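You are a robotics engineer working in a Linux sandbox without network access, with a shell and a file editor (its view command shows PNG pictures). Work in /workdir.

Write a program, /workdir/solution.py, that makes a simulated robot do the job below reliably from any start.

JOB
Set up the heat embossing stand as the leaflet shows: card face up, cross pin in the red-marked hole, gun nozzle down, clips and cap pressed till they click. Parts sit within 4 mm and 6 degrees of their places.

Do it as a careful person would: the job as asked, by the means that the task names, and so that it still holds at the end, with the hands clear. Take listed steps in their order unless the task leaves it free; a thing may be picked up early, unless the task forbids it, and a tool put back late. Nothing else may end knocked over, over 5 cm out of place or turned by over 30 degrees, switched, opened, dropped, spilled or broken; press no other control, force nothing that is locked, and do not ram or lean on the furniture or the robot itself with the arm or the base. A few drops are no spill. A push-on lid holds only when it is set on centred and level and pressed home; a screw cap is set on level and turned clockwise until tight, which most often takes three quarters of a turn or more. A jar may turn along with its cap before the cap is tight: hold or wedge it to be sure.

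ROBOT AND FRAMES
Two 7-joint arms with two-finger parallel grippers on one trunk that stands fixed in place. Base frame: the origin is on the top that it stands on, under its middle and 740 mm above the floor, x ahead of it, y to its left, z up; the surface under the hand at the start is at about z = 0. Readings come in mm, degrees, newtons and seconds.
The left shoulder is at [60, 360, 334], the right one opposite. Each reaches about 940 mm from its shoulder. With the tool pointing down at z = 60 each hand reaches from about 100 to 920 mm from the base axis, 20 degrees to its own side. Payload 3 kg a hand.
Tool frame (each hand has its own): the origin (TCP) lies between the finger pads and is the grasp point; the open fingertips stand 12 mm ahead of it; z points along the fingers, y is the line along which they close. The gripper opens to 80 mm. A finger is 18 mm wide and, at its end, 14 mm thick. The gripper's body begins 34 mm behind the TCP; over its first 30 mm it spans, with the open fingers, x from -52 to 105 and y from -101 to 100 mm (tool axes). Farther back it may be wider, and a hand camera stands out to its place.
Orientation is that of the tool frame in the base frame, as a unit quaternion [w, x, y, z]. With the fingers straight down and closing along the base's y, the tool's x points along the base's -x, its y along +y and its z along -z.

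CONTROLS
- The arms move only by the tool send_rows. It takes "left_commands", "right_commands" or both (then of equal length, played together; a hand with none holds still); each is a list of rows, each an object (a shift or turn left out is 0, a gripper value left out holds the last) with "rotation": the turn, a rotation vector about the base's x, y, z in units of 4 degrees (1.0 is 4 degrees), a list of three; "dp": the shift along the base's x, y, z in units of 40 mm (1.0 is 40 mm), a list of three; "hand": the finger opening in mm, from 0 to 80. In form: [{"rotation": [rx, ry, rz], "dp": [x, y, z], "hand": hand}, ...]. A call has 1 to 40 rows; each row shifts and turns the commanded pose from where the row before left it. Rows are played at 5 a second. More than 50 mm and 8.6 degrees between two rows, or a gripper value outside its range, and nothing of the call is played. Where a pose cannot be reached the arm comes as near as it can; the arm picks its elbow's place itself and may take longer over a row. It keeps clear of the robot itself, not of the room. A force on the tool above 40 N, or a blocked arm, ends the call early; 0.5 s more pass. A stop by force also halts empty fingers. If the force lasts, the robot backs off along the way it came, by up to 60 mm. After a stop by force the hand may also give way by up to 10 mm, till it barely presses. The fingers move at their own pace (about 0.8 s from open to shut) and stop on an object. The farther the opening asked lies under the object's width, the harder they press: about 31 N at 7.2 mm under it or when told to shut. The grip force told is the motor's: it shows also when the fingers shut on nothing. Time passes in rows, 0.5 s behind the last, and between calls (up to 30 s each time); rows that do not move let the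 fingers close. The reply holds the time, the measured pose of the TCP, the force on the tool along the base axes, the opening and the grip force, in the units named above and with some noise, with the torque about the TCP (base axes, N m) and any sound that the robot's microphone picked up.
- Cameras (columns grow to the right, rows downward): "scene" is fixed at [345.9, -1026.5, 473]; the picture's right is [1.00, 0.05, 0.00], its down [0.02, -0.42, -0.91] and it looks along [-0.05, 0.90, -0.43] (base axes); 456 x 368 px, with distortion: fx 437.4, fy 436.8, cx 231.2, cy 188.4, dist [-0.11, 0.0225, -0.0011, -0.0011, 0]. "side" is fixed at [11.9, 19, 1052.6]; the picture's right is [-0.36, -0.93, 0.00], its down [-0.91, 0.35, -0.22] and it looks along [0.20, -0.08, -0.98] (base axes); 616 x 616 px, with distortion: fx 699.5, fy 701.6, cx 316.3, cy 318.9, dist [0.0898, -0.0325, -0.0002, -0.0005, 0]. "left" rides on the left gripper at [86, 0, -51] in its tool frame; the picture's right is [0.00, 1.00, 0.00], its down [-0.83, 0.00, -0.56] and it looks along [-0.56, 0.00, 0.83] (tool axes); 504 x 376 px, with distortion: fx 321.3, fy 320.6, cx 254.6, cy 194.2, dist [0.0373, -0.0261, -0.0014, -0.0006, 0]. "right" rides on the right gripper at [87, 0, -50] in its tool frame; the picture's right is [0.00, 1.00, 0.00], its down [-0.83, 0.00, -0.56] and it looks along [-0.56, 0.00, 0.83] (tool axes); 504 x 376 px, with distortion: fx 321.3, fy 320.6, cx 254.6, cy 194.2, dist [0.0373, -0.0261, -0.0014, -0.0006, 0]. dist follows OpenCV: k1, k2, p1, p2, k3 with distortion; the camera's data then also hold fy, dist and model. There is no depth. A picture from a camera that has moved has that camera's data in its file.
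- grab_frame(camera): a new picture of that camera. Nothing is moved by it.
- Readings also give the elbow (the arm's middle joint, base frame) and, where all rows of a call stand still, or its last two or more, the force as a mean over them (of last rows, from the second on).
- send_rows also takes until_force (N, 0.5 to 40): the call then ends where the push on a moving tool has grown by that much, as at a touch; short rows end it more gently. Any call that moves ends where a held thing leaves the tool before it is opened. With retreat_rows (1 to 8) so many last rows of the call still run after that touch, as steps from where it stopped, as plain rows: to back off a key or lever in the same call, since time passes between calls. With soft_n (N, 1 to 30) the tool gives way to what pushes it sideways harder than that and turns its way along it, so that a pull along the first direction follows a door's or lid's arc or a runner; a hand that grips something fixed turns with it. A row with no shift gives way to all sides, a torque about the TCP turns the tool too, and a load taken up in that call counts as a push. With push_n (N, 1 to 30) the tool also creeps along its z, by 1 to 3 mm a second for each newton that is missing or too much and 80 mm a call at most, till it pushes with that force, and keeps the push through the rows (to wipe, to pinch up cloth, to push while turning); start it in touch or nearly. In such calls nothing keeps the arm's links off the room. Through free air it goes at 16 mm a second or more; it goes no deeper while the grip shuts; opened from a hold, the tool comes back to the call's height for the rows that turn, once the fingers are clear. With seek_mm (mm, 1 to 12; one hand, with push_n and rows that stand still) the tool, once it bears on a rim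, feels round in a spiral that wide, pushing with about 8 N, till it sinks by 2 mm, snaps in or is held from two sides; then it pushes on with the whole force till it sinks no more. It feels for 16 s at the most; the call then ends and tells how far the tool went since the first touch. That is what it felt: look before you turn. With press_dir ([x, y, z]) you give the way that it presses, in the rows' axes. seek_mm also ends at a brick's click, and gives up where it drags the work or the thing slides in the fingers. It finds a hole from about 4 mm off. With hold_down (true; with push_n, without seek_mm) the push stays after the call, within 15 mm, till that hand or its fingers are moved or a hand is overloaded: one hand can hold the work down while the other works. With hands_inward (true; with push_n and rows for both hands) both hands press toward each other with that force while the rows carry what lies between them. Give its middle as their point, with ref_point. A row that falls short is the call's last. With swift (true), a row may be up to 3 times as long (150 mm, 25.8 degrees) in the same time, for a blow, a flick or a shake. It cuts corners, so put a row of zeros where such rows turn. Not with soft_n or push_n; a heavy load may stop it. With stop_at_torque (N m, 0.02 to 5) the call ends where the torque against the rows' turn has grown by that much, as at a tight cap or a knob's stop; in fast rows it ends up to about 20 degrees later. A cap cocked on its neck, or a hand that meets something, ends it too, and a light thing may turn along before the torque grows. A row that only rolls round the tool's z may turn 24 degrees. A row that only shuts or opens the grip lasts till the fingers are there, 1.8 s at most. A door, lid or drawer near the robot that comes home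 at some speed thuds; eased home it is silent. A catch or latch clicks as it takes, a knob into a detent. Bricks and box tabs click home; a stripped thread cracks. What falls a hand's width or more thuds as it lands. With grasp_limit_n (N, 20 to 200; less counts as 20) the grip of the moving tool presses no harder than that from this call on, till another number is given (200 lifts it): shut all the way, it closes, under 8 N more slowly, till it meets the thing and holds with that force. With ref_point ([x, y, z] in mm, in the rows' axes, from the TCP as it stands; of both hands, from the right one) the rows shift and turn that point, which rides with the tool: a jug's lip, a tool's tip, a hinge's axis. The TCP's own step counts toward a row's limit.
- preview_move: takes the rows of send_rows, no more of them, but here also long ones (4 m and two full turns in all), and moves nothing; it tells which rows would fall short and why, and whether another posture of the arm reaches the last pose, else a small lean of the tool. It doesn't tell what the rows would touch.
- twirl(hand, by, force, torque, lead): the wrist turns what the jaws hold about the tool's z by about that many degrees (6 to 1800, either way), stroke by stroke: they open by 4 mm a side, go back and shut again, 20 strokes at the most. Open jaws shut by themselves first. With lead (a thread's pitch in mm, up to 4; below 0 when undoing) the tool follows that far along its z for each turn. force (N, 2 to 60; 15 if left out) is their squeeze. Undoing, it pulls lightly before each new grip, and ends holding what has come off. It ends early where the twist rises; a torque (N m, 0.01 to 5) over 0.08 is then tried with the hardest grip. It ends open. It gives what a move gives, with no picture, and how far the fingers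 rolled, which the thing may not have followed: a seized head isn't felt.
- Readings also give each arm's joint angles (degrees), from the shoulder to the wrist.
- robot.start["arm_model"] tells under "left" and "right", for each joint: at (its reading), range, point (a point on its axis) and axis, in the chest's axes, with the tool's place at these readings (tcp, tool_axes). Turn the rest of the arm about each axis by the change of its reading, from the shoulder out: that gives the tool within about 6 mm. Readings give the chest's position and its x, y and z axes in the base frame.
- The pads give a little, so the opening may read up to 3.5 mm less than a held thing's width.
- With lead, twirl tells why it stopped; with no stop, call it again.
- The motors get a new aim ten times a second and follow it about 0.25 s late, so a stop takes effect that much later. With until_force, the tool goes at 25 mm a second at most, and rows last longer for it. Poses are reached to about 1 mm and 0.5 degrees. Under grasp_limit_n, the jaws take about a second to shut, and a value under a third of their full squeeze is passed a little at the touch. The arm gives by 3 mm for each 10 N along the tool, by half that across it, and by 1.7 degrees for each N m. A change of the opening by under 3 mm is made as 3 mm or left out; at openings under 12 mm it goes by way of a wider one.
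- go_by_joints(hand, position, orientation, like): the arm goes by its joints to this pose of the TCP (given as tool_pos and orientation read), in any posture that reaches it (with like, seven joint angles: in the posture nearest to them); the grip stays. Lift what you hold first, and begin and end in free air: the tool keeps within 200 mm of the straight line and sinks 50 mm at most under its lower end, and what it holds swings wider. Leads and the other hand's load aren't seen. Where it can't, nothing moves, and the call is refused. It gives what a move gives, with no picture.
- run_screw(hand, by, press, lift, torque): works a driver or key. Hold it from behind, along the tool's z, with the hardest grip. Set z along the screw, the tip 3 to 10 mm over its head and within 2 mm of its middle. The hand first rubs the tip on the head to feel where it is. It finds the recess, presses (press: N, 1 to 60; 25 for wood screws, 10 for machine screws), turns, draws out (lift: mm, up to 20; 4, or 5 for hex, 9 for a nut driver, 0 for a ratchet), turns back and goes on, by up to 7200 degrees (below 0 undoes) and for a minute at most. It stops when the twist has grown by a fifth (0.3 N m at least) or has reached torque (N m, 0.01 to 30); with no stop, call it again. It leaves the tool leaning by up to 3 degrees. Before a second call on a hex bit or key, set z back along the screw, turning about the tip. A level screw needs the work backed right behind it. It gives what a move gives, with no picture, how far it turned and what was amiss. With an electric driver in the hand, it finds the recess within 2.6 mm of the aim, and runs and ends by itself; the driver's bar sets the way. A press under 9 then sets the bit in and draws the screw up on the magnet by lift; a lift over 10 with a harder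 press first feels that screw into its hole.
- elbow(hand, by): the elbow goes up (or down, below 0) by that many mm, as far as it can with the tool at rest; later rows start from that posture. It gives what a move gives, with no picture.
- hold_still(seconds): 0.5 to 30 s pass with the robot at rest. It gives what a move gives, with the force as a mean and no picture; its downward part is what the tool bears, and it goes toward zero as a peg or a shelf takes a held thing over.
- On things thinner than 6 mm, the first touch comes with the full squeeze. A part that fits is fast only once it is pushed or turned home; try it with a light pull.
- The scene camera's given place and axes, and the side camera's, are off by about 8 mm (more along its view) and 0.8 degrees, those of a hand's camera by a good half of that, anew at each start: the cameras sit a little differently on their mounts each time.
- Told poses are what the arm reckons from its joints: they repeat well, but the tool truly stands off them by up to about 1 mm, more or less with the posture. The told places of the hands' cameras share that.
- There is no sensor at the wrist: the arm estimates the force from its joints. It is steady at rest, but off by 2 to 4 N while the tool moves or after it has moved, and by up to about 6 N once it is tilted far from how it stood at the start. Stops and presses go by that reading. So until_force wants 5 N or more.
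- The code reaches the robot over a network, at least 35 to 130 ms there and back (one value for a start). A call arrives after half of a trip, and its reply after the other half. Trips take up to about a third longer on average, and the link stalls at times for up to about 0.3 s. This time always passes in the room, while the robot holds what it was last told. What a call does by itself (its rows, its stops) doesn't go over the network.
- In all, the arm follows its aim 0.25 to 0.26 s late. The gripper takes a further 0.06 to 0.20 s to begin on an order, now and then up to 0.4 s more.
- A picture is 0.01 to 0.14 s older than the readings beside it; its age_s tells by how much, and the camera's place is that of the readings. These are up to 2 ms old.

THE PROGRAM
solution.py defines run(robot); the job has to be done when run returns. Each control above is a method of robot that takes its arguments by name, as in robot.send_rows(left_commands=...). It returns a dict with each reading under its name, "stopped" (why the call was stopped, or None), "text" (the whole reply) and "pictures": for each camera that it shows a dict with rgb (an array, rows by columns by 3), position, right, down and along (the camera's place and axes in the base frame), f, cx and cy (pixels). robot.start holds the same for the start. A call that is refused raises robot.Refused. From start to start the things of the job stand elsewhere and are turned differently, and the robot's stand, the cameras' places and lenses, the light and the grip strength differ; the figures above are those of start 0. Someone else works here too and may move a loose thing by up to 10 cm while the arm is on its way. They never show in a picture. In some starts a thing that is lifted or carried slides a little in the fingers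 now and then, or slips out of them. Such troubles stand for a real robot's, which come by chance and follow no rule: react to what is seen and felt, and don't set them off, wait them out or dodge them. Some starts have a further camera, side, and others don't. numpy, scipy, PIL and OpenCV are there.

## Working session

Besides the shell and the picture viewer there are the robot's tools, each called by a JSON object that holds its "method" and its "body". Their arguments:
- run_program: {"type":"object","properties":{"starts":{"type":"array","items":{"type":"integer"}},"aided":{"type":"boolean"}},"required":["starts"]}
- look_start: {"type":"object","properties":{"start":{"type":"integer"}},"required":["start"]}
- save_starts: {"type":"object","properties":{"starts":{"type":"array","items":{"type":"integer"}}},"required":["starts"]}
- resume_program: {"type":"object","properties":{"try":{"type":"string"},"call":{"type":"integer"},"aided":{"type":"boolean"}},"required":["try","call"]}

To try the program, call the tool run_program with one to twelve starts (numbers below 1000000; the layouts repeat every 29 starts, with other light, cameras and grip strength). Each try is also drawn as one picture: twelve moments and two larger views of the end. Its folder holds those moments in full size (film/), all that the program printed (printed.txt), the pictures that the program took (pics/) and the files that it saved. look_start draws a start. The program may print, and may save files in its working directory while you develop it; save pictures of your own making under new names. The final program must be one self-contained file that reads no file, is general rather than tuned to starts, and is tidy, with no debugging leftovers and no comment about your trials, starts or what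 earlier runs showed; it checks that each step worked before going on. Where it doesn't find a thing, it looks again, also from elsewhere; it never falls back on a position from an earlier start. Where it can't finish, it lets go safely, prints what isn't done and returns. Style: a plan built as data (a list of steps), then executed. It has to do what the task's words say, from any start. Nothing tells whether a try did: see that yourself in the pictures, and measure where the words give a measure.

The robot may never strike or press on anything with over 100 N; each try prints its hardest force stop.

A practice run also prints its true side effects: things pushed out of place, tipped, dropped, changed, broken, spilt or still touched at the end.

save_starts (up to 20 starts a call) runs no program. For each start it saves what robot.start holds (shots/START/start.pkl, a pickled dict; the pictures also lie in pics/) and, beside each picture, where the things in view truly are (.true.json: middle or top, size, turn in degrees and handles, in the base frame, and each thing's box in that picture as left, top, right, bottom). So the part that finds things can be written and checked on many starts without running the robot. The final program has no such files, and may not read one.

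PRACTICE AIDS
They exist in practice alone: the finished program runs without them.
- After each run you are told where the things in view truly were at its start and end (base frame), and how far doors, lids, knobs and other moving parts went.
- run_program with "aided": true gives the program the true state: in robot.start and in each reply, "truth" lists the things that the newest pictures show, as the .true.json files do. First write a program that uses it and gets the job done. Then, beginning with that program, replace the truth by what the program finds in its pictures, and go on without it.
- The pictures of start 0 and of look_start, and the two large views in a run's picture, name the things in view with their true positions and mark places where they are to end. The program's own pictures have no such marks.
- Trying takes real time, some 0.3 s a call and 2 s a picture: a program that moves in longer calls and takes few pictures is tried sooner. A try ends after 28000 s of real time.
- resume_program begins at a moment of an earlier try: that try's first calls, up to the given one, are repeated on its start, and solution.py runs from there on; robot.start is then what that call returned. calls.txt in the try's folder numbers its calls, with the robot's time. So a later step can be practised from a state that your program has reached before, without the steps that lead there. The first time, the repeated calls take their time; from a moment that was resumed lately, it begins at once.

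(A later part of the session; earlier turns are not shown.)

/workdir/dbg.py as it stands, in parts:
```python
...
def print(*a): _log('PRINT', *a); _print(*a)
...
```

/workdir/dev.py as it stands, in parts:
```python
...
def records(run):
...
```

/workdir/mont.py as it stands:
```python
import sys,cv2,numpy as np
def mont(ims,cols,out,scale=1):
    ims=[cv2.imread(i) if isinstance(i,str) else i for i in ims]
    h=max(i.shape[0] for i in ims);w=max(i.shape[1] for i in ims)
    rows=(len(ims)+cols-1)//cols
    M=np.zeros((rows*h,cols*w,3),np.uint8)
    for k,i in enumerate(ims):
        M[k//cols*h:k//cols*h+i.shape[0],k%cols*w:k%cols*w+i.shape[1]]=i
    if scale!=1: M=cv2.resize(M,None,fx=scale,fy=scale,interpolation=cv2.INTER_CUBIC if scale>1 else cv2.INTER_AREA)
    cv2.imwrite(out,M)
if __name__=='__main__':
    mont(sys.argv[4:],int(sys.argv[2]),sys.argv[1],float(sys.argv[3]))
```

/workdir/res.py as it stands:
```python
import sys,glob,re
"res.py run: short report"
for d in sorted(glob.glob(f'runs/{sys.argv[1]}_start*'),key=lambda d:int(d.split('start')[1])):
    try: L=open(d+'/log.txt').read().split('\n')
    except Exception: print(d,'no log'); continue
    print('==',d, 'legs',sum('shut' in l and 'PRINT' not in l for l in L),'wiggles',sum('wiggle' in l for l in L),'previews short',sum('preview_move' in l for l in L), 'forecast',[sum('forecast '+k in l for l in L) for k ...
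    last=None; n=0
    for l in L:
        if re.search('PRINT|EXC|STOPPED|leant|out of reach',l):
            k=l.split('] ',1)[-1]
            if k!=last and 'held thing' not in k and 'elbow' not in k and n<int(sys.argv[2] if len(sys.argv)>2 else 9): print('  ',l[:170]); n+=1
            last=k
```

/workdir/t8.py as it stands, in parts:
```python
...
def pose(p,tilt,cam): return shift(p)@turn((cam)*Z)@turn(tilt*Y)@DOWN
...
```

{"method": "run_program", "body": {"starts": [206,207,208,209,210,211,212,213,214,215,216,217], "aided": true}}

```text
start 206: the program ran to its end; ended at 561 s after 427 calls; force stops 0; side effects: none; picture: runs/063_start206/film.png
truly, at the start (base frame, mm): gold powder pot middle [234.0, -180.0, 28.0], turned 124.0 degrees; copper powder pot middle [305.0, -176.0, 28.0], turned 116.0 degrees; silver powder pot middle [242.0, -76.0, 28.0], turned 89.0 degrees; white tile middle [453.0, 302.0, 11.0], turned -90.0 degrees; powdered card middle [380.0, 205.0, 20.0], turned -90.0 degrees; square column middle [490.0, 85.0, 88.0], turned -90.0 degrees; cross pin middle [406.0, -288.0, 18.0], turned 152.0 degrees; holder arm middle [372.0, 95.0, 25.0], turned -90.0 degrees; cordless heat gun middle [496.0, -360.0, 32.0], turned -180.0 degrees; red clip middle [244.0, 237.0, 18.0], turned 16.0 degrees; red clip middle [178.0, 119.0, 9.0], turned 7.0 degrees; column cap middle [221.0, 12.0, 17.0], turned -70.0 degrees; heat stand leaflet middle [682.0, -119.0, 133.0], turned -91.0 degrees; stand base middle [430.0, -100.0, 31.0], turned -90.0 degrees; purple project board middle [385.0, -100.0, 16.0], turned -90.0 degrees; napkin middle [431.0, 461.0, 27.0], its own corners [[329.0, 567.0, 45.0], [367.0, 430.0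, 0.0], [522.0, 366.0, 8.0], [581.0, 447.0, 15.0]], 23% lying open
truly, at the end (base frame, mm): gold powder pot middle [380.0, -186.0, 42.0], turned 144.0 degrees; copper powder pot middle [431.0, -186.0, 42.0], turned 96.0 degrees; silver powder pot middle [480.0, -186.0, 42.0], turned 69.0 degrees; white tile middle [402.0, -65.0, 27.0], turned -90.0 degrees; powdered card middle [402.0, -64.0, 33.0], turned -90.0 degrees; square column middle [476.0, -65.0, 102.0], turned -90.0 degrees; cross pin middle [476.0, -71.0, 110.0], turned 0.0 degrees; holder arm middle [432.0, -65.0, 126.0], turned -90.0 degrees; cordless heat gun middle [397.0, -64.0, 175.0], turned -71.0 degrees; red clip middle [402.0, -118.0, 44.0], turned -25.0 degrees; red clip middle [402.0, -12.0, 44.0], turned -23.0 degrees; column cap middle [474.0, -65.0, 181.0], turned -70.0 degrees
The stand is set up.

start 207: the program ran to its end; ended at 633 s after 459 calls; force stops 0; side effects: none; picture: runs/063_start207/film.png
truly, at the start (base frame, mm): gold powder pot middle [175.0, -68.0, 17.0], turned -108.0 degrees; copper powder pot middle [202.0, 36.0, 19.0], turned -154.0 degrees; silver powder pot middle [272.0, -97.0, 28.0], turned 105.0 degrees; white tile middle [472.0, 333.0, 13.0], turned -97.0 degrees; powdered card middle [380.0, 255.0, 20.0], turned -90.0 degrees; square column middle [490.0, 135.0, 88.0], turned -90.0 degrees; cross pin middle [406.0, -238.0, 18.0], turned 152.0 degrees; holder arm middle [371.0, 145.0, 25.0], turned -90.0 degrees; cordless heat gun middle [496.0, -310.0, 32.0], turned -180.0 degrees; red clip middle [239.0, 286.0, 18.0], turned 10.0 degrees; red clip middle [292.0, 386.0, 9.0], turned -133.0 degrees; column cap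 middle [238.0, 153.0, 17.0], turned -109.0 degrees; heat stand leaflet middle [674.0, -54.0, 133.0], turned -90.0 degrees; napkin middle [430.0, 511.0, 27.0], its own corners [[329.0, 617.0, 45.0], [367.0, 480.0, 0.0], [522.0, 416.0, 8.0], [581.0, 497.0, 15.0]], 23% lying open; stand base middle [430.0, -50.0, 31.0], turned -90.0 degrees; purple project board middle [385.0, -50.0, 16.0], turned -90.0 degrees
truly, at the end (base frame, mm): gold powder pot middle [380.0, -135.0, 42.0], turned 140.0 degrees; copper powder pot middle [431.0, -135.0, 42.0], turned 155.0 degrees; silver powder pot middle [480.0, -136.0, 42.0], turned 85.0 degrees; white tile middle [403.0, -15.0, 27.0], turned -90.0 degrees; powdered card middle [403.0, -15.0, 33.0], turned -90.0 degrees; square column middle [476.0, -14.0, 102.0], turned -90.0 degrees; cross pin middle [476.0, -18.0, 110.0], turned -179.0 degrees; holder arm middle [432.0, -14.0, 126.0], turned -90.0 degrees; cordless heat gun middle [397.0, -13.0, 175.0], turned -52.0 degrees; red clip middle [402.0, 38.0, 44.0], turned -20.0 degrees; red clip middle [402.0, -68.0, 44.0], turned -103.0 degrees; column cap middle [474.0, -14.0, 181.0], turned -148.0 degrees
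The stand is set up.

start 208: the program ran to its end; ended at 718 s after 526 calls; force stops 0; side effects: none; picture: runs/063_start208/film.png
truly, at the start (base frame, mm): gold powder pot middle [132.0, -139.0, 17.0], turned 108.0 degrees; copper powder pot middle [145.0, 4.0, 19.0], turned -100.0 degrees; silver powder pot middle [211.0, 30.0, 28.0], turned 63.0 degrees; white tile middle [494.0, 300.0, 13.0], turned 67.0 degrees; powdered card middle [330.0, 255.0, 20.0], turned -90.0 degrees; square column middle [440.0, 135.0, 88.0], turned -90.0 degrees; cross pin middle [355.0, -238.0, 18.0], turned 152.0 degrees; holder arm middle [322.0, 145.0, 25.0], turned -90.0 degrees; cordless heat gun middle [446.0, -310.0, 32.0], turned -180.0 degrees; red clip middle [164.0, 255.0, 16.0], turned -25.0 degrees; red clip middle [239.0, 346.0, 16.0], turned -139.0 degrees; column cap middle [89.0, 135.0, 8.0], turned 145.0 degrees; heat stand leaflet middle [621.0, -129.0, 133.0], turned -92.0 degrees; napkin middle [381.0, 511.0, 27.0], its own corners [[279.0, 617.0, 45.0], [317.0, 480.0, 0.0], [472.0, 415.0, 8.0], [531.0, 496.0, 15.0]], 23% lying open; stand base middle [380.0, -50.0, 31.0], turned -90.0 degrees; purple project board middle [335.0, -50.0, 16.0], turned -90.0 degrees
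truly, at the end (base frame, mm): gold powder pot middle [330.0, -136.0, 42.0], turned 77.0 degrees; copper powder pot middle [380.0, -135.0, 42.0], turned -100.0 degrees; silver powder pot middle [430.0, -135.0, 42.0], turned 3.0 degrees; white tile middle [352.0, -15.0, 27.0], turned 90.0 degrees; powdered card middle [352.0, -15.0, 33.0], turned -90.0 degrees; square column middle [426.0, -15.0, 102.0], turned -90.0 degrees; cross pin middle [426.0, -21.0, 110.0], turned -180.0 degrees; holder arm middle [382.0, -15.0, 126.0], turned -90.0 degrees; cordless heat gun middle [347.0, -15.0, 175.0], turned 49.0 degrees; red clip middle [352.0, 38.0, 44.0], turned -151.0 degrees; red clip middle [352.0, -68.0, 44.0], turned -100.0 degrees; column cap middle [424.0, -15.0, 181.0], turned 124.0 degrees
Trying again, as the gold pot has left the fingers.
The stand is set up.

start 209: the program ran to its end; ended at 688 s after 497 calls; force stops 0; side effects: none; picture: runs/063_start209/film.png
truly, at the start (base frame, mm): gold powder pot middle [183.0, -25.0, 17.0], turned -88.0 degrees; copper powder pot middle [305.0, -9.0, 28.0], turned 4.0 degrees; silver powder pot middle [237.0, -109.0, 28.0], turned -34.0 degrees; white tile middle [545.0, 177.0, 13.0], turned 83.0 degrees; powdered card middle [380.0, 205.0, 20.0], turned -90.0 degrees; square column middle [490.0, 85.0, 88.0], turned -90.0 degrees; cross pin middle [405.0, -288.0, 18.0], turned 152.0 degrees; holder arm middle [372.0, 95.0, 25.0], turned -90.0 degrees; cordless heat gun middle [496.0, -360.0, 32.0], turned -180.0 degrees; red clip middle [175.0, 185.0, 9.0], turned 174.0 degrees; red clip middle [167.0, 269.0, 9.0], turned -29.0 degrees; column cap middle [136.0, 56.0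, 8.0], turned 49.0 degrees; stand base middle [430.0, -100.0, 31.0], turned -90.0 degrees; heat stand leaflet middle [676.0, -143.0, 133.0], turned -92.0 degrees; purple project board middle [385.0, -100.0, 16.0], turned -90.0 degrees; napkin middle [431.0, 461.0, 27.0], its own corners [[329.0, 567.0, 45.0], [367.0, 430.0, 0.0], [522.0, 365.0, 8.0], [581.0, 446.0, 15.0]], 23% lying open
truly, at the end (base frame, mm): gold powder pot middle [381.0, -186.0, 42.0], turned 73.0 degrees; copper powder pot middle [431.0, -186.0, 42.0], turned -27.0 degrees; silver powder pot middle [480.0, -186.0, 42.0], turned -54.0 degrees; white tile middle [403.0, -65.0, 27.0], turned 90.0 degrees; powdered card middle [402.0, -65.0, 33.0], turned -91.0 degrees; square column middle [476.0, -65.0, 102.0], turned -90.0 degrees; cross pin middle [476.0, -71.0, 110.0], turned -1.0 degrees; holder arm middle [432.0, -65.0, 126.0], turned -90.0 degrees; cordless heat gun middle [397.0, -64.0, 175.0], turned -81.0 degrees; red clip middle [402.0, -12.0, 44.0], turned 144.0 degrees; red clip middle [402.0, -118.0, 44.0], turned -10.0 degrees; column cap middle [474.0, -65.0, 181.0], turned 59.0 degrees
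Trying again, as the gold pot has left the fingers.
The stand is set up.

start 210: the program ran to its end; ended at 633 s after 457 calls; force stops 0; side effects: none; picture: runs/063_start210/film.png
truly, at the start (base frame, mm): gold powder pot middle [280.0, -94.0, 28.0], turned -147.0 degrees; copper powder pot middle [197.0, -83.0, 19.0], turned -136.0 degrees; silver powder pot middle [245.0, -240.0, 28.0], turned 90.0 degrees; white tile middle [504.0, 207.0, 13.0], turned -20.0 degrees; powdered card middle [380.0, 155.0, 20.0], turned -90.0 degrees; square column middle [490.0, 35.0, 88.0], turned -90.0 degrees; cross pin middle [406.0, -338.0, 18.0], turned 152.0 degrees; holder arm middle [372.0, 45.0, 25.0], turned -90.0 degrees; cordless heat gun middle [496.0, -410.0, 32.0], turned -180.0 degrees; red clip middle [163.0, 141.0, 9.0], turned -28.0 degrees; red clip middle [237.0, 217.0, 18.0], turned 135.0 degrees; column cap middle [209.0, 31.0, 13.0], turned 145.0 degrees; stand base middle [430.0, -150.0, 31.0], turned -90.0 degrees; heat stand leaflet middle [674.0, -102.0, 133.0], turned -87.0 degrees; purple project board middle [385.0, -150.0, 16.0], turned -90.0 degrees; napkin middle [431.0, 411.0, 27.0], its own corners [[329.0, 517.0, 45.0], [367.0, 380.0, 0.0], [522.0, 316.0, 8.0], [581.0, 397.0, 15.0]], 23% lying open
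truly, at the end (base frame, mm): gold powder pot middle [380.0, -236.0, 42.0], turned -147.0 degrees; copper powder pot middle [430.0, -236.0, 42.0], turned -146.0 degrees; silver powder pot middle [480.0, -236.0, 42.0], turned 170.0 degrees; white tile middle [402.0, -114.0, 27.0], turned -90.0 degrees; powdered card middle [402.0, -115.0, 33.0], turned -90.0 degrees; square column middle [476.0, -115.0, 102.0], turned -90.0 degrees; cross pin middle [476.0, -122.0, 110.0], turned 1.0 degrees; holder arm middle [432.0, -115.0, 126.0], turned -90.0 degrees; cordless heat gun middle [397.0, -114.0, 175.0], turned -91.0 degrees; red clip middle [402.0, -62.0, 44.0], turned -59.0 degrees; red clip middle [402.0, -168.0, 44.0], turned 124.0 degrees; column cap middle [474.0, -115.0, 181.0], turned 68.0 degrees
The stand is set up.

start 211: the program ran to its end; ended at 872 s after 636 calls; force stops 0; side effects: none; picture: runs/063_start211/film.png
truly, at the start (base frame, mm): gold powder pot middle [174.0, -155.0, 17.0], turned -102.0 degrees; copper powder pot middle [179.0, -57.0, 17.0], turned 78.0 degrees; silver powder pot middle [274.0, -38.0, 28.0], turned 26.0 degrees; white tile middle [542.0, 230.0, 13.0], turned -55.0 degrees; powdered card middle [380.0, 205.0, 20.0], turned -90.0 degrees; square column middle [490.0, 85.0, 88.0], turned -90.0 degrees; cross pin middle [405.0, -288.0, 18.0], turned 152.0 degrees; holder arm middle [372.0, 95.0, 25.0], turned -90.0 degrees; cordless heat gun middle [496.0, -360.0, 32.0], turned -180.0 degrees; red clip middle [231.0, 207.0, 18.0], turned -170.0 degrees; red clip middle [268.0, 287.0, 18.0], turned 120.0 degrees; column cap middle [168.0, 75.0, 8.0], turned 125.0 degrees; heat stand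 leaflet middle [668.0, -86.0, 133.0], turned -89.0 degrees; stand base middle [430.0, -100.0, 31.0], turned -90.0 degrees; purple project board middle [385.0, -100.0, 16.0], turned -90.0 degrees; teal ribbon reel middle [720.0, -600.0, 10.0], turned 90.0 degrees
truly, at the end (base frame, mm): gold powder pot middle [380.0, -186.0, 42.0], turned 137.0 degrees; copper powder pot middle [430.0, -186.0, 42.0], turned -23.0 degrees; silver powder pot middle [481.0, -187.0, 42.0], turned 6.0 degrees; white tile middle [403.0, -65.0, 27.0], turned -90.0 degrees; powdered card middle [403.0, -65.0, 33.0], turned -90.0 degrees; square column middle [476.0, -65.0, 102.0], turned -90.0 degrees; cross pin middle [476.0, -69.0, 110.0], turned 179.0 degrees; holder arm middle [432.0, -65.0, 126.0], turned -90.0 degrees; cordless heat gun middle [397.0, -65.0, 175.0], turned -71.0 degrees; red clip middle [402.0, -12.0, 44.0], turned 160.0 degrees; red clip middle [402.0, -118.0, 44.0], turned 150.0 degrees; column cap middle [474.0, -65.0, 181.0], turned 85.0 degrees
Trying again, as the cap is held up 7 mm short of its place.
The stand is set up.

start 212: the program ran to its end; ended at 565 s after 429 calls; force stops 0; side effects: none; picture: runs/063_start212/film.png
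truly, at the start (base frame, mm): gold powder pot middle [306.0, -118.0, 28.0], turned -153.0 degrees; copper powder pot middle [228.0, -202.0, 28.0], turned 12.0 degrees; silver powder pot middle [201.0, -264.0, 23.0], turned 148.0 degrees; white tile middle [537.0, 160.0, 13.0], turned 28.0 degrees; powdered card middle [380.0, 105.0, 20.0], turned -90.0 degrees; square column middle [490.0, -15.0, 88.0], turned -90.0 degrees; cross pin middle [406.0, -388.0, 18.0], turned 152.0 degrees; holder arm middle [395.0, -19.0, 25.0], turned 66.0 degrees; cordless heat gun middle [496.0, -460.0, 32.0], turned -180.0 degrees; red clip middle [227.0, 121.0, 18.0], turned -69.0 degrees; red clip middle [299.0, 196.0, 16.0], turned -140.0 degrees; column cap middle [242.0, -81.0, 17.0], turned -69.0 degrees; heat stand leaflet middle [676.0, -253.0, 133.0], turned -89.0 degrees; stand base middle [430.0, -200.0, 31.0], turned -90.0 degrees; purple project board middle [385.0, -200.0, 16.0], turned -90.0 degrees; napkin middle [431.0, 361.0, 27.0], its own corners [[329.0, 467.0, 45.0], [367.0, 330.0, 0.0], [522.0, 266.0, 8.0], [581.0, 347.0, 15.0]], 23% lying open
truly, at the end (base frame, mm): gold powder pot middle [380.0, -287.0, 42.0], turned -113.0 degrees; copper powder pot middle [430.0, -287.0, 42.0], turned 102.0 degrees; silver powder pot middle [481.0, -287.0, 42.0], turned -102.0 degrees; white tile middle [403.0, -165.0, 27.0], turned 90.0 degrees; powdered card middle [402.0, -164.0, 33.0], turned -90.0 degrees; square column middle [476.0, -165.0, 102.0], turned -90.0 degrees; cross pin middle [476.0, -170.0, 110.0], turned -173.0 degrees; holder arm middle [432.0, -165.0, 126.0], turned -90.0 degrees; cordless heat gun middle [397.0, -164.0, 175.0], turned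 -91.0 degrees; red clip middle [402.0, -218.0, 44.0], turned 166.0 degrees; red clip middle [402.0, -112.0, 44.0], turned -85.0 degrees; column cap middle [474.0, -165.0, 181.0], turned -60.0 degrees; heat stand leaflet middle [676.0, -253.0, 133.0], turned -89.0 degrees
The stand is set up.

start 213: the program ran to its end; ended at 634 s after 477 calls; force stops 0; side effects: none; picture: runs/063_start213/film.png
truly, at the start (base frame, mm): gold powder pot middle [242.0, -170.0, 28.0], turned -24.0 degrees; copper powder pot middle [177.0, -101.0, 17.0], turned 104.0 degrees; silver powder pot middle [297.0, -147.0, 28.0], turned 94.0 degrees; white tile middle [474.0, 159.0, 13.0], turned 95.0 degrees; powdered card middle [380.0, 205.0, 20.0], turned -90.0 degrees; square column middle [490.0, 85.0, 88.0], turned -90.0 degrees; cross pin middle [405.0, -288.0, 18.0], turned 152.0 degrees; holder arm middle [372.0, 95.0, 25.0], turned -90.0 degrees; cordless heat gun middle [496.0, -360.0, 32.0], turned -180.0 degrees; red clip middle [242.0, 254.0, 18.0], turned -178.0 degrees; red clip middle [309.0, 244.0, 18.0], turned -90.0 degrees; column cap middle [319.0, -24.0, 17.0], turned -126.0 degrees; heat stand leaflet middle [672.0, -71.0, 133.0], turned -92.0 degrees; stand base middle [430.0, -100.0, 31.0], turned -90.0 degrees; purple project board middle [385.0, -100.0, 16.0], turned -90.0 degrees
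truly, at the end (base frame, mm): gold powder pot middle [380.0, -187.0, 42.0], turned -3.0 degrees; copper powder pot middle [429.0, -185.0, 42.0], turned 141.0 degrees; silver powder pot middle [480.0, -187.0, 42.0], turned 74.0 degrees; white tile middle [402.0, -65.0, 27.0], turned 90.0 degrees; powdered card middle [402.0, -66.0, 33.0], turned -90.0 degrees; square column middle [476.0, -65.0, 102.0], turned -90.0 degrees; cross pin middle [476.0, -69.0, 110.0], turned -2.0 degrees; holder arm middle [432.0, -65.0, 126.0], turned -90.0 degrees; cordless heat gun middle [397.0, -65.0, 175.0], turned -72.0 degrees; red clip middle [402.0, -118.0, 44.0], turned 142.0 degrees; red clip middle [402.0, -12.0, 44.0], turned -111.0 degrees; column cap middle [474.0, -65.0, 181.0], turned -110.0 degrees
Trying again, as the cap is not where it was.
The stand is set up.

start 214: the program ran to its end; ended at 560 s after 422 calls; force stops 0; side effects: none; picture: runs/063_start214/film.png
truly, at the start (base frame, mm): gold powder pot middle [202.0, 3.0, 19.0], turned 70.0 degrees; copper powder pot middle [221.0, -166.0, 28.0], turned 21.0 degrees; silver powder pot middle [276.0, -148.0, 28.0], turned 88.0 degrees; white tile middle [458.0, 305.0, 11.0], turned -126.0 degrees; powdered card middle [380.0, 205.0, 20.0], turned -90.0 degrees; square column middle [490.0, 85.0, 88.0], turned -90.0 degrees; cross pin middle [406.0, -288.0, 18.0], turned 152.0 degrees; holder arm middle [372.0, 95.0, 25.0], turned -90.0 degrees; cordless heat gun middle [496.0, -360.0, 32.0], turned -180.0 degrees; red clip middle [257.0, 249.0, 18.0], turned -141.0 degrees; red clip middle [269.0, 120.0, 18.0], turned -105.0 degrees; column cap middle [256.0, 46.0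, 17.0], turned -80.0 degrees; heat stand leaflet middle [675.0, -66.0, 133.0], turned -89.0 degrees; stand base middle [430.0, -100.0, 31.0], turned -90.0 degrees; purple project board middle [385.0, -100.0, 16.0], turned -90.0 degrees; napkin middle [431.0, 461.0, 27.0], its own corners [[329.0, 567.0, 45.0], [367.0, 430.0, 0.0], [522.0, 366.0, 8.0], [581.0, 447.0, 15.0]], 23% lying open
truly, at the end (base frame, mm): gold powder pot middle [380.0, -186.0, 42.0], turned 20.0 degrees; copper powder pot middle [430.0, -186.0, 42.0], turned 11.0 degrees; silver powder pot middle [480.0, -186.0, 42.0], turned 68.0 degrees; white tile middle [403.0, -65.0, 27.0], turned -90.0 degrees; powdered card middle [402.0, -64.0, 33.0], turned -90.0 degrees; square column middle [476.0, -64.0, 102.0], turned -90.0 degrees; cross pin middle [476.0, -68.0, 110.0], turned -179.0 degrees; holder arm middle [432.0, -64.0, 126.0], turned -90.0 degrees; cordless heat gun middle [397.0, -63.0, 175.0], turned -72.0 degrees; red clip middle [402.0, -118.0, 44.0], turned 179.0 degrees; red clip middle [402.0, -12.0, 44.0], turned -125.0 degrees; column cap middle [474.0, -64.0, 181.0], turned -110.0 degrees
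The stand is set up.

start 215: the program ran to its end; ended at 710 s after 497 calls; force stops 0; side effects: none; picture: runs/063_start215/film.png
truly, at the start (base frame, mm): gold powder pot middle [298.0, -107.0, 28.0], turned -70.0 degrees; copper powder pot middle [182.0, -308.0, 17.0], turned -87.0 degrees; silver powder pot middle [248.0, -224.0, 28.0], turned 170.0 degrees; white tile middle [495.0, 57.0, 13.0], turned 179.0 degrees; powdered card middle [380.0, 105.0, 20.0], turned -90.0 degrees; square column middle [490.0, -15.0, 88.0], turned -90.0 degrees; cross pin middle [405.0, -388.0, 18.0], turned 152.0 degrees; holder arm middle [372.0, -5.0, 25.0], turned -90.0 degrees; cordless heat gun middle [496.0, -460.0, 32.0], turned -180.0 degrees; red clip middle [177.0, 85.0, 9.0], turned -76.0 degrees; red clip middle [291.0, 106.0, 18.0], turned -73.0 degrees; column cap middle [324.0, -218.0, 17.0], turned 0.0 degrees; stand base middle [430.0, -200.0, 31.0], turned -90.0 degrees; heat stand leaflet middle [679.0, -175.0, 133.0], turned -92.0 degrees; purple project board middle [385.0, -200.0, 16.0], turned -90.0 degrees; napkin middle [431.0, 361.0, 27.0], its own corners [[329.0, 467.0, 45.0], [367.0, 330.0, 0.0], [522.0, 265.0, 8.0], [581.0, 346.0, 15.0]], 23% lying open
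truly, at the end (base frame, mm): gold powder pot middle [380.0, -287.0, 42.0], turned -10.0 degrees; copper powder pot middle [430.0, -285.0, 42.0], turned -145.0 degrees; silver powder pot middle [481.0, -286.0, 42.0], turned -100.0 degrees; white tile middle [403.0, -164.0, 27.0], turned 90.0 degrees; powdered card middle [402.0, -164.0, 33.0], turned -90.0 degrees; square column middle [476.0, -164.0, 102.0], turned -90.0 degrees; cross pin middle [476.0, -171.0, 110.0], turned -3.0 degrees; holder arm middle [432.0, -163.0, 126.0], turned -90.0 degrees; cordless heat gun middle [397.0, -162.0, 175.0], turned -91.0 degrees; red clip middle [402.0, -218.0, 44.0], turned 163.0 degrees; red clip middle [402.0, -112.0, 44.0], turned -124.0 degrees; column cap middle [474.0, -162.0, 181.0], turned 79.0 degrees; heat stand leaflet middle [679.0, -175.0, 133.0], turned -92.0 degrees
Trying again, as the tile is not where it was.
The stand is set up.

start 216: the program ran to its end; ended at 605 s after 453 calls; force stops 0; side effects: none; picture: runs/063_start216/film.png
truly, at the start (base frame, mm): gold powder pot middle [290.0, 46.0, 28.0], turned 135.0 degrees; copper powder pot middle [197.0, 73.0, 19.0], turned -137.0 degrees; silver powder pot middle [201.0, 8.0, 19.0], turned -84.0 degrees; white tile middle [476.0, 271.0, 13.0], turned 88.0 degrees; powdered card middle [380.0, 305.0, 20.0], turned -90.0 degrees; square column middle [490.0, 185.0, 88.0], turned -90.0 degrees; cross pin middle [406.0, -188.0, 18.0], turned 152.0 degrees; holder arm middle [388.0, 159.0, 25.0], turned -87.0 degrees; cordless heat gun middle [496.0, -260.0, 32.0], turned -180.0 degrees; red clip middle [272.0, 342.0, 18.0], turned 83.0 degrees; red clip middle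 [275.0, 397.0, 16.0], turned 11.0 degrees; column cap middle [125.0, 116.0, 8.0], turned 4.0 degrees; heat stand leaflet middle [664.0, 41.0, 133.0], turned -90.0 degrees; napkin middle [430.0, 561.0, 27.0], its own corners [[329.0, 667.0, 45.0], [367.0, 530.0, 0.0], [522.0, 466.0, 8.0], [581.0, 547.0, 15.0]], 23% lying open; stand base middle [430.0, 0.0, 31.0], turned -90.0 degrees; patterned paper pad middle [665.0, 640.0, 5.0], turned -83.0 degrees
truly, at the end (base frame, mm): gold powder pot middle [380.0, -86.0, 42.0], turned 104.0 degrees; copper powder pot middle [431.0, -85.0, 42.0], turned 164.0 degrees; silver powder pot middle [481.0, -85.0, 42.0], turned -123.0 degrees; white tile middle [403.0, 35.0, 27.0], turned 90.0 degrees; powdered card middle [402.0, 35.0, 33.0], turned -90.0 degrees; square column middle [476.0, 36.0, 102.0], turned -90.0 degrees; cross pin middle [476.0, 33.0, 110.0], turned -2.0 degrees; holder arm middle [432.0, 36.0, 126.0], turned -90.0 degrees; cordless heat gun middle [397.0, 37.0, 175.0], turned -40.0 degrees; red clip middle [402.0, -18.0, 44.0], turned 93.0 degrees; red clip middle [402.0, 88.0, 44.0], turned 28.0 degrees; column cap middle [474.0, 37.0, 181.0], turned -53.0 degrees
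Trying again, as the cap is not where it was.
The stand is set up.

start 217: the program ran to its end; ended at 577 s after 425 calls; force stops 0; side effects: none; picture: runs/063_start217/film.png
truly, at the start (base frame, mm): gold powder pot middle [199.0, -58.0, 19.0], turned 164.0 degrees; copper powder pot middle [297.0, -55.0, 28.0], turned -56.0 degrees; silver powder pot middle [230.0, -137.0, 28.0], turned -144.0 degrees; white tile middle [552.0, 151.0, 13.0], turned -139.0 degrees; powdered card middle [380.0, 155.0, 20.0], turned -90.0 degrees; square column middle [490.0, 35.0, 88.0], turned -90.0 degrees; cross pin middle [406.0, -338.0, 18.0], turned 152.0 degrees; holder arm middle [372.0, 45.0, 25.0], turned -90.0 degrees; cordless heat gun middle [496.0, -410.0, 32.0], turned -180.0 degrees; red clip middle [271.0, 206.0, 18.0], turned 14.0 degrees; red clip middle [213.0, 92.0, 16.0], turned 115.0 degrees; column cap middle [236.0, 0.0, 17.0], turned 41.0 degrees; heat stand leaflet middle [671.0, -180.0, 133.0], turned -92.0 degrees; stand base middle [430.0, -150.0, 31.0], turned -90.0 degrees; purple project board middle [385.0, -150.0, 16.0], turned -90.0 degrees; napkin middle [431.0, 411.0, 27.0], its own corners [[329.0, 517.0, 45.0], [367.0, 380.0, 0.0], [522.0, 316.0, 8.0], [581.0, 397.0, 15.0]], 23% lying open
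truly, at the end (base frame, mm): gold powder pot middle [380.0, -236.0, 42.0], turned 135.0 degrees; copper powder pot middle [430.0, -236.0, 42.0], turned -76.0 degrees; silver powder pot middle [480.0, -236.0, 42.0], turned -43.0 degrees; white tile middle [403.0, -114.0, 27.0], turned -90.0 degrees; powdered card middle [403.0, -115.0, 33.0], turned -90.0 degrees; square column middle [476.0, -115.0, 102.0], turned -90.0 degrees; cross pin middle [476.0, -121.0, 110.0], turned -177.0 degrees; holder arm middle [432.0, -115.0, 126.0], turned -90.0 degrees; cordless heat gun middle [397.0, -114.0, 175.0], turned -101.0 degrees; red clip middle [402.0, -168.0, 44.0], turned -25.0 degrees; red clip middle [402.0, -62.0, 44.0], turned 57.0 degrees; column cap middle [474.0, -115.0, 181.0], turned 41.0 degrees; heat stand leaflet middle [671.0, -180.0, 133.0], turned -92.0 degrees
The stand is set up.
```

```bash
cd /workdir && python3 res.py 063 2>&1 | tail -30; grep -n "cap" runs/063_start211/log.txt | cut -c1-170 | head -50; grep -n " pin" runs/063_start212/log.txt | cut -c1-200 | tail -6; cat > t3.py <<'E'
from dev import *
for s in range(206,218):
    rec,view=records(f'063_start{s}'); r=rec[-1]; B=r['bodies']
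    t=[t for t in r['truth'] if 'pin' in t['name']][0]
    print(s,B['pin'].pose[:3,2],B['column'].pose[:3,1],t)
E
python3 t3.py
```

```text
== runs/063_start206 legs 13 wiggles 3 previews short 0 forecast [0, 0, 0] stage 2 [427 561] cpu 110 MB 259 elbow [382. 392. -419.]
   [425 554] PRINT The stand is set up.
== runs/063_start207 legs 14 wiggles 2 previews short 0 forecast [6, 0, 1] stage 4 [459 633] cpu 105 MB 260 elbow [368. 385. -408.]
   [457 624] PRINT The stand is set up.
== runs/063_start208 legs 15 wiggles 2 previews short 29 forecast [33, 0, 0] stage 9 [526 718] cpu 126 MB 260 elbow [388. 386. -381.]
   [188 269] PRINT Trying again, as the gold pot has left the fingers.
   [524 708] PRINT The stand is set up.
== runs/063_start209 legs 15 wiggles 2 previews short 0 forecast [0, 0, 1] stage 4 [497 688] cpu 119 MB 259 elbow [390. 379. -419.]
   [219 307] PRINT Trying again, as the gold pot has left the fingers.
   [495 678] PRINT The stand is set up.
== runs/063_start210 legs 13 wiggles 5 previews short 0 forecast [0, 0, 0] stage 3 [457 633] cpu 119 MB 259 elbow [392. 384. -403.]
   [455 627] PRINT The stand is set up.
== runs/063_start211 legs 16 wiggles 13 previews short 0 forecast [6, 0, 0] stage 6 [636 872] cpu 137 MB 259 elbow [425. 392. -416.]
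   [557 765] PRINT Trying again, as the cap is held up 7 mm short of its place.
   [634 862] PRINT The stand is set up.
== runs/063_start212 legs 13 wiggles 0 previews short 0 forecast [0, 0, 0] stage 3 [429 565] cpu 114 MB 260 elbow [398. 407. -413.]
   [427 553] PRINT The stand is set up.
== runs/063_start213 legs 14 wiggles 1 previews short 0 forecast [0, 0, 0] stage 4 [477 634] cpu 119 MB 260 elbow [403. 383. -409.]
   [389 509] PRINT Trying again, as the cap is not where it was.
   [475 626] PRINT The stand is set up.
== runs/063_start214 legs 13 wiggles 2 previews short 0 forecast [0, 0, 0] stage 2 [422 560] cpu 102 MB 260 elbow [375. 375. -413.]
   [420 554] PRINT The stand is set up.
== runs/063_start215 legs 14 wiggles 3 previews short 0 forecast [0, 3, 1] stage 6 [497 710] cpu 163 MB 260 elbow [445. 398. -407.]
   [62 93] PRINT Trying again, as the tile is not where it was.
   [495 703] PRINT The stand is set up.
== runs/063_start216 legs 13 wiggles 1 previews short 0 forecast [0, 0, 0] stage 2 [453 605] cpu 131 MB 260 elbow [379. 401. -359.]
   [346 452] PRINT Trying again, as the cap is not where it was.
   [451 598] PRINT The stand is set up.
== runs/063_start217 legs 13 wiggles 3 previews short 0 forecast [0, 0, 0] stage 2 [425 577] cpu 118 MB 260 elbow [398. 388. -361.]
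   [423 568] PRINT The stand is set up.
12:[54 52] find cap e[0.3 -1.9 -0. ] lean 0.0/0
173:[424 567] leg cap right [168. 73. 14.] tilt 10 cam -90 -> [480. -65. 187.] tilt 10 cam -91 0.8s
174:[430 573] refine cap e[0.1 -1.8 -0. ] lean 0.0/0 0.64 13
175:[430 573] leg cap right [168. 73. 14.] tilt 10 cam -90 -> [480. -65. 187.] tilt 10 cam -91 0.8s
177:[441 586] load cap e[-0.9 -1. -1.9] lean 2.4/0 0.66
184:[452 601] load cap e[-0.2 -0.4 -1.9] lean 0.7/3 0.67
191:[460 614] load cap e[-0.2 -0.8 -1.7] lean 0.3/3 0.67
198:[467 626] load cap e[-0.4 -0.9 -1.8] lean 0.4/3 0.64
205:[474 637] load cap e[-0.4 -1. -1.3] lean 0.5/3 0.64
212:[483 652] load cap e[-0.2 -1.2 -1.3] lean 0.2/3 0.67
219:[492 665] load cap e[0. -0.5 -1.3] lean 0.5/2 0.67
226:[499 678] load cap e[-0.6 -0.7 -1.4] lean 0.3/3 0.66
233:[509 693] load cap e[-0.4 -1. -1.4] lean 0.3/3 0.68
240:[516 705] load cap e[0.3 -0.9 -1.9] lean 0.6/2 0.63
247:[524 718] load cap e[-0.2 -0.5 -1.9] lean 0.2/3 0.63
254:[537 736] load cap e[-0.8 -1. -2.1] lean 0.1/3 0.64
262:[550 755] load cap e[0.4 -0.2 -2.1] lean 0.2/3 0.71
266:[557 765] PRINT Trying again, as the cap is held up 7 mm short of its place.
268:[565 773] confirm ok cap e[0.5 -0.7 -1.3] lean 0.2/0 0.86
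269:[565 773] leg cap right [270. 99. 22.] tilt 0 cam -60 -> [478. -65. 187.] tilt 0 cam -140 0.9s
270:[571 779] refine cap e[0.6 -1.2 -0. ] lean 0.0/0 0.56 3
271:[571 779] leg cap right [271. 99. 23.] tilt 0 cam -60 -> [478. -65. 187.] tilt 0 cam -140 1.0s
273:[581 792] load cap e[-1.1 -0.3 -1.4] lean 1.5/0 0.74
279:[593 806] confirm ok cap e[0.5 -0.3 -1.5] lean 2.1/1 0.86
305:[634 862] confirm ok cap e[0.6 -0.8 -0.7] lean 2.0/2 0.65
115:[310 393] refine pin e[1. 0.7 -0. ] lean 90.0/91 0.84 1
116:[310 393] leg pin left [500. 79. 25.] tilt 26 cam 90 -> [474. -194. 116.] tilt 39 cam 104 0.5s
118:[320 406] load pin e[2.8 -0. -1.2] lean 90.3/91 0.59
122:[325 416] load pin e[1.8 -0. -1.4] lean 89.9/91 0.64
124:[329 421] confirm ok pin e[1.6 0.7 -0.8] lean 90.6/93 0.70
167:[427 553] confirm ok pin e[0.2 -0.3 -0. ] lean 90.5/89 0.80
206 [0. 1. 0.] [0. 1. 0.] {'name': 'cross pin', 'centre': [476.0, -71.0, 110.0], 'size': [18.0, 18.0, 56.0], 'yaw': 0.0, 'tilt': 90, 'foot_top_z': [97.0, 122.0]}
207 [0.01 1.   0.01] [ 0.01  1.   -0.  ] {'name': 'cross pin', 'centre': [476.0, -18.0, 110.0], 'size': [18.0, 18.0, 56.0], 'yaw': -179.0, 'tilt': 90, 'foot_top_z': [98.0, 122.0]}
208 [0.   1.   0.01] [0. 1. 0.] {'name': 'cross pin', 'centre': [426.0, -21.0, 110.0], 'size': [18.0, 18.0, 56.0], 'yaw': -180.0, 'tilt': 90, 'foot_top_z': [98.0, 122.0]}
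209 [-0.  1.  0.] [-0.  1.  0.] {'name': 'cross pin', 'centre': [476.0, -71.0, 110.0], 'size': [18.0, 18.0, 56.0], 'yaw': -1.0, 'tilt': 90, 'foot_top_z': [99.0, 120.0]}
210 [-0.01  1.   -0.  ] [0.03 1.   0.  ] {'name': 'cross pin', 'centre': [476.0, -122.0, 110.0], 'size': [18.0, 18.0, 56.0], 'yaw': 1.0, 'tilt': 89, 'foot_top_z': [97.0, 123.0]}
211 [0.01 1.   0.03] [ 0.01  1.   -0.02] {'name': 'cross pin', 'centre': [476.0, -69.0, 110.0], 'size': [18.0, 18.0, 56.0], 'yaw': 179.0, 'tilt': 90, 'foot_top_z': [98.0, 122.0]}
212 [0.01 1.   0.01] [ 0.03  1.   -0.01] {'name': 'cross pin', 'centre': [476.0, -170.0, 110.0], 'size': [18.0, 18.0, 56.0], 'yaw': -173.0, 'tilt': 89, 'foot_top_z': [99.0, 120.0]}
213 [ 0.01  1.   -0.  ] [0.01 1.   0.01] {'name': 'cross pin', 'centre': [476.0, -69.0, 110.0], 'size': [18.0, 18.0, 56.0], 'yaw': -2.0, 'tilt': 90, 'foot_top_z': [99.0, 120.0]}
214 [ 0.01  1.   -0.01] [ 0.01  1.   -0.  ] {'name': 'cross pin', 'centre': [476.0, -68.0, 110.0], 'size': [18.0, 18.0, 56.0], 'yaw': -179.0, 'tilt': 90, 'foot_top_z': [98.0, 122.0]}
215 [-0.02  1.    0.05] [-0.01  1.    0.  ] {'name': 'cross pin', 'centre': [476.0, -171.0, 110.0], 'size': [18.0, 18.0, 56.0], 'yaw': -3.0, 'tilt': 89, 'foot_top_z': [99.0, 121.0]}
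216 [-0.02  1.    0.09] [-0.01  1.    0.  ] {'name': 'cross pin', 'centre': [476.0, 33.0, 110.0], 'size': [18.0, 18.0, 56.0], 'yaw': -2.0, 'tilt': 90, 'foot_top_z': [99.0, 121.0]}
217 [-0.01  1.   -0.01] [-0.02  1.   -0.04] {'name': 'cross pin', 'centre': [476.0, -121.0, 110.0], 'size': [18.0, 18.0, 56.0], 'yaw': -177.0, 'tilt': 90, 'foot_top_z': [100.0, 120.0]}
```

```bash
cd /workdir && sed -n 174,282p runs/063_start211/log.txt | cut -c1-210 | grep -v settle | head -90; grep -h "short " runs/063_start*/log.txt | wc -l
```

```text
[430 573] refine cap e[0.1 -1.8 -0. ] lean 0.0/0 0.64 13
[430 573] leg cap right [168. 73. 14.] tilt 10 cam -90 -> [480. -65. 187.] tilt 10 cam -91 0.8s
[437 581] shut 26.6 [53. 28. 20. 138. -28. 28. 7.] [406. 3. 26. -11.]
[441 586] load cap e[-0.9 -1. -1.9] lean 2.4/0 0.66
[441 586] track base e[1.3 0.3 -1. ] lean 0.1/0 yaw -0.5/-90 0.32 | holder e[2. -1.7 0.9] lean 1.3/3 yaw 0.9/-90 0.43 | column e[2.7 -0.5 -0.6] lean 0.1/1 yaw -0.8/-90 0.21 |
[447 593] feel touch [0.8 0.5 9.2] F [-0.2, 1.3, 0.5] gap 26.6
[448 598] wiggle [480. -65. 195.6] [-1.5, 1.2, 4.6]
[449 600] feel touch [0.2 0.5 9.1] F [-1.2, 0.0, 1.9] gap 26.6
[449 600] short 7.1
[452 601] load cap e[-0.2 -0.4 -1.9] lean 0.7/3 0.67
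[452 601] track base e[1.6 0.1 -1.1] lean 0.1/0 yaw -0.3/-90 0.40 | holder e[3.3 -0.8 1. ] lean 1.1/3 yaw 1.3/-90 0.40 | column e[3.9 -0.5 -0.7] lean 0.1/2 yaw -0.5/-90 0.16 |
[455 606] feel touch [1. 0.5 9.3] F [0.1, 1.8, 0.0] gap 26.6
[456 611] wiggle [479.7 -65.5 195.5] [0.2, 1.4, 4.7]
[457 612] feel touch [0.3 0.5 9.3] F [-2.1, 1.9, 3.9] gap 26.6
[457 612] short 7.3
[460 614] load cap e[-0.2 -0.8 -1.7] lean 0.3/3 0.67
[460 614] track base e[1.4 -0.1 -1. ] lean 0.1/0 yaw -0.2/-90 0.41 | holder e[3.2 -1.1 1.1] lean 1.1/3 yaw 1.4/-90 0.41 | column e[3.7 -0.7 -0.7] lean 0.1/2 yaw -0.5/-90 0.16 |
[462 618] feel touch [0.4 -0.1 9.1] F [-1.8, 1.2, -1.0] gap 26.6
[463 622] wiggle [480. -63.9 195.4] [0.2, 0.8, 4.8]
[464 624] feel touch [0.2 0.7 8.9] F [-1.1, 0.2, 2.1] gap 26.6
[464 624] short 6.9
[467 626] load cap e[-0.4 -0.9 -1.8] lean 0.4/3 0.64
[467 626] track base e[1.6 0.1 -1. ] lean 0.1/0 yaw -0.1/-90 0.42 | holder e[3.3 -0.9 1.1] lean 1.0/3 yaw 1.4/-90 0.41 | column e[3.8 -0.4 -0.7] lean 0.1/2 yaw -0.4/-90 0.20 |
[469 630] feel touch [0.3 0.7 9.1] F [-0.3, 0.0, 0.9] gap 26.6
[470 634] wiggle [480. -66.7 195.5] [0.1, -0.1, 4.0]
[471 636] feel touch [-0.1 0.5 9.1] F [-0.4, 1.2, 1.7] gap 26.6
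[471 636] short 7.1
[474 637] load cap e[-0.4 -1. -1.3] lean 0.5/3 0.64
[474 637] track base e[1.4 0.2 -1.1] lean 0.1/0 yaw -0.1/-90 0.43 | holder e[3.1 -0.7 1. ] lean 1.1/3 yaw 1.4/-90 0.43 | column e[3.5 -0.3 -0.7] lean 0.1/2 yaw -0.4/-90 0.19 |
[478 644] feel touch [-0. 0.4 9.4] F [0.9, -0.1, 0.8] gap 26.6
[479 648] wiggle [481.3 -64.8 195.7] [-0.9, 1.3, 5.0]
[480 650] feel touch [-0.1 0.7 9.2] F [0.8, 1.6, 1.3] gap 26.6
[480 650] short 7.2
[483 652] load cap e[-0.2 -1.2 -1.3] lean 0.2/3 0.67
[483 652] track base e[1.5 0.2 -1.2] lean 0.1/0 yaw -0.0/-90 0.42 | holder e[3.4 -1.8 0.9] lean 1.0/3 yaw 1.5/-90 0.40 | column e[3.6 -0.2 -0.8] lean 0.1/2 yaw -0.3/-90 0.21 |
[487 658] feel touch [0.5 0.6 9.2] F [0.5, -1.3, 1.9] gap 26.6
[488 662] wiggle [477.7 -65.5 195.5] [-0.5, -0.3, 4.3]
[489 664] feel touch [0.7 -0.1 9.4] F [1.2, -0.2, 2.1] gap 26.6
[489 664] short 7.4
[492 665] load cap e[0. -0.5 -1.3] lean 0.5/2 0.67
[492 665] track base e[1.4 0. -1.1] lean 0.1/0 yaw -0.1/-90 0.41 | holder e[3.1 -2. 1.1] lean 1.0/3 yaw 1.4/-90 0.38 | column e[3.6 -0.4 -0.7] lean 0.1/2 yaw -0.3/-90 0.15 |
[494 670] feel touch [-0.1 0.1 9. ] F [-0.2, -0.6, 0.5] gap 26.6
[495 674] wiggle [479.9 -62.1 195.4] [0.9, 0.1, 4.1]
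[496 676] feel touch [0.4 -0.1 9. ] F [-0.7, 0.3, 2.5] gap 26.6
[496 676] short 7.0
[499 678] load cap e[-0.6 -0.7 -1.4] lean 0.3/3 0.66
[499 678] track base e[1.4 0.1 -1. ] lean 0.1/0 yaw -0.1/-90 0.42 | holder e[3.1 -1.8 1. ] lean 1.1/3 yaw 1.3/-90 0.39 | column e[3.6 -0.4 -0.7] lean 0.1/2 yaw -0.4/-90 0.19 |
[504 685] feel touch [0.8 1.3 9.3] F [0.3, 1.4, 1.4] gap 26.6
[505 690] wiggle [480.2 -67.9 195.8] [0.9, 1.8, 3.4]
[506 691] feel touch [-0.2 0.4 9.3] F [-1.2, -0.4, 1.7] gap 26.6
[506 691] short 7.3
[509 693] load cap e[-0.4 -1. -1.4] lean 0.3/3 0.68
[509 693] track base e[1.3 0.1 -1.1] lean 0.1/0 yaw -0.1/-90 0.43 | holder e[3.1 -1.9 1. ] lean 1.0/3 yaw 1.4/-90 0.42 | column e[3.5 -0.4 -0.7] lean 0.1/2 yaw -0.4/-90 0.20 |
[511 697] feel touch [0.6 0.6 9.1] F [0.4, 1.0, 0.1] gap 26.6
[512 701] wiggle [481.2 -64.1 195.5] [0.2, 1.6, 4.2]
[513 703] feel touch [0.4 0.6 9.1] F [-0.8, 2.1, 2.3] gap 26.6
[513 703] short 7.1
[516 705] load cap e[0.3 -0.9 -1.9] lean 0.6/2 0.63
[516 705] track base e[1.3 0.1 -1.2] lean 0.1/0 yaw -0.2/-90 0.44 | holder e[3.4 -1.8 1.2] lean 0.7/3 yaw 1.4/-90 0.41 | column e[3.5 -0.4 -0.8] lean 0.1/2 yaw -0.4/-90 0.23 |
[519 710] feel touch [0.6 0.6 9.4] F [-0.1, -0.2, 2.7] gap 26.6
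[520 714] wiggle [478.4 -67.5 195.5] [0.5, 0.4, 5.7]
[521 716] feel touch [0.3 0.6 9.4] F [0.1, 0.9, -0.1] gap 26.6
[521 716] short 7.4
[524 718] load cap e[-0.2 -0.5 -1.9] lean 0.2/3 0.63
[524 718] track base e[1.4 -0.1 -1.1] lean 0.1/0 yaw -0.1/-90 0.39 | holder e[2.9 -0.9 0.9] lean 1.2/3 yaw 1.3/-90 0.40 | column e[3.6 -0.5 -0.7] lean 0.1/2 yaw -0.4/-90 0.19 |
[532 728] feel touch [0.9 0.7 9.2] F [-1.2, 2.3, 1.2] gap 26.6
[533 732] wiggle [481.8 -67. 195.4] [0.4, 0.6, 3.8]
[534 734] feel touch [-0.5 -0.2 9.2] F [-1.3, 1.3, 1.9] gap 26.6
[534 734] short 7.2
[537 736] load cap e[-0.8 -1. -2.1] lean 0.1/3 0.64
[537 736] track base e[1. 0.1 -1.1] lean 0.1/0 yaw -0.1/-90 0.46 | holder e[3.2 -0.9 1.2] lean 0.7/3 yaw 1.6/-90 0.41 | column e[3.1 -0.3 -0.8] lean 0.1/2 yaw -0.3/-90 0.28 |
[542 742] feel touch [0.6 -0.1 9. ] F [-0.6, 0.2, 2.3] gap 26.6
[543 747] wiggle [478.1 -63.7 195.2] [-0.4, 0.8, 2.8]
[544 748] feel touch [-0.4 0.1 9. ] F [1.1, -0.6, 0.6] gap 26.6
[544 748] short 7.0
[548 754] elbow right [199. -184. 572.] -> [162. -168. 577.] [60. 27. 7. 130. -28. 32. -39.] tool moved 0.3
[550 755] load cap e[0.4 -0.2 -2.1] lean 0.2/3 0.71
[555 762] feel touch [-0.2 0.6 1. ] F [-1.4, -0.5, 1.8] gap 26.6
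[555 762] short -1.0
[557 765] PRINT Trying again, as the cap is held up 7 mm short of its place.
[565 773] track base e[0.5 -0.2 -1. ] lean 0.1/0 yaw 0.3/-90 0.55 | holder e[2.5 -2.2 1.3] lean 0.7/3 yaw 2.0/-90 0.00 | column e[2.3 -0.3 -0.7] lean 0.1/2 yaw 0.1/-90 0.00 |
[565 773] confirm ok cap e[0.5 -0.7 -1.3] lean 0.2/0 0.86
[565 773] leg cap right [270. 99. 22.] tilt 0 cam -60 -> [478. -65. 187.] tilt 0 cam -140 0.9s
[571 779] refine cap e[0.6 -1.2 -0. ] lean 0.0/0 0.56 3
[571 779] leg cap right [271. 99. 23.] tilt 0 cam -60 -> [478. -65. 187.] tilt 0 cam -140 1.0s
[577 787] shut 27.0 [50. 29. 12. 134. -19. 18. -41.] [428. 0. 18. -55.]
[581 792] load cap e[-1.1 -0.3 -1.4] lean 1.5/0 0.74
[581 792] track base e[0.7 -0.6 -0.9] lean 0.1/0 yaw 0.2/-90 0.45 | holder e[-0.5 -1.1 -0.9] lean 3.5/3 yaw 0.3/-90 0.57 | column e[0.4 -0.4 -0.6] lean 1.9/2 yaw 0.1/-90 0.52 |
[583 796] short 0.4
[588 801] send_rows heard = snap -0.4 24.6
212
```

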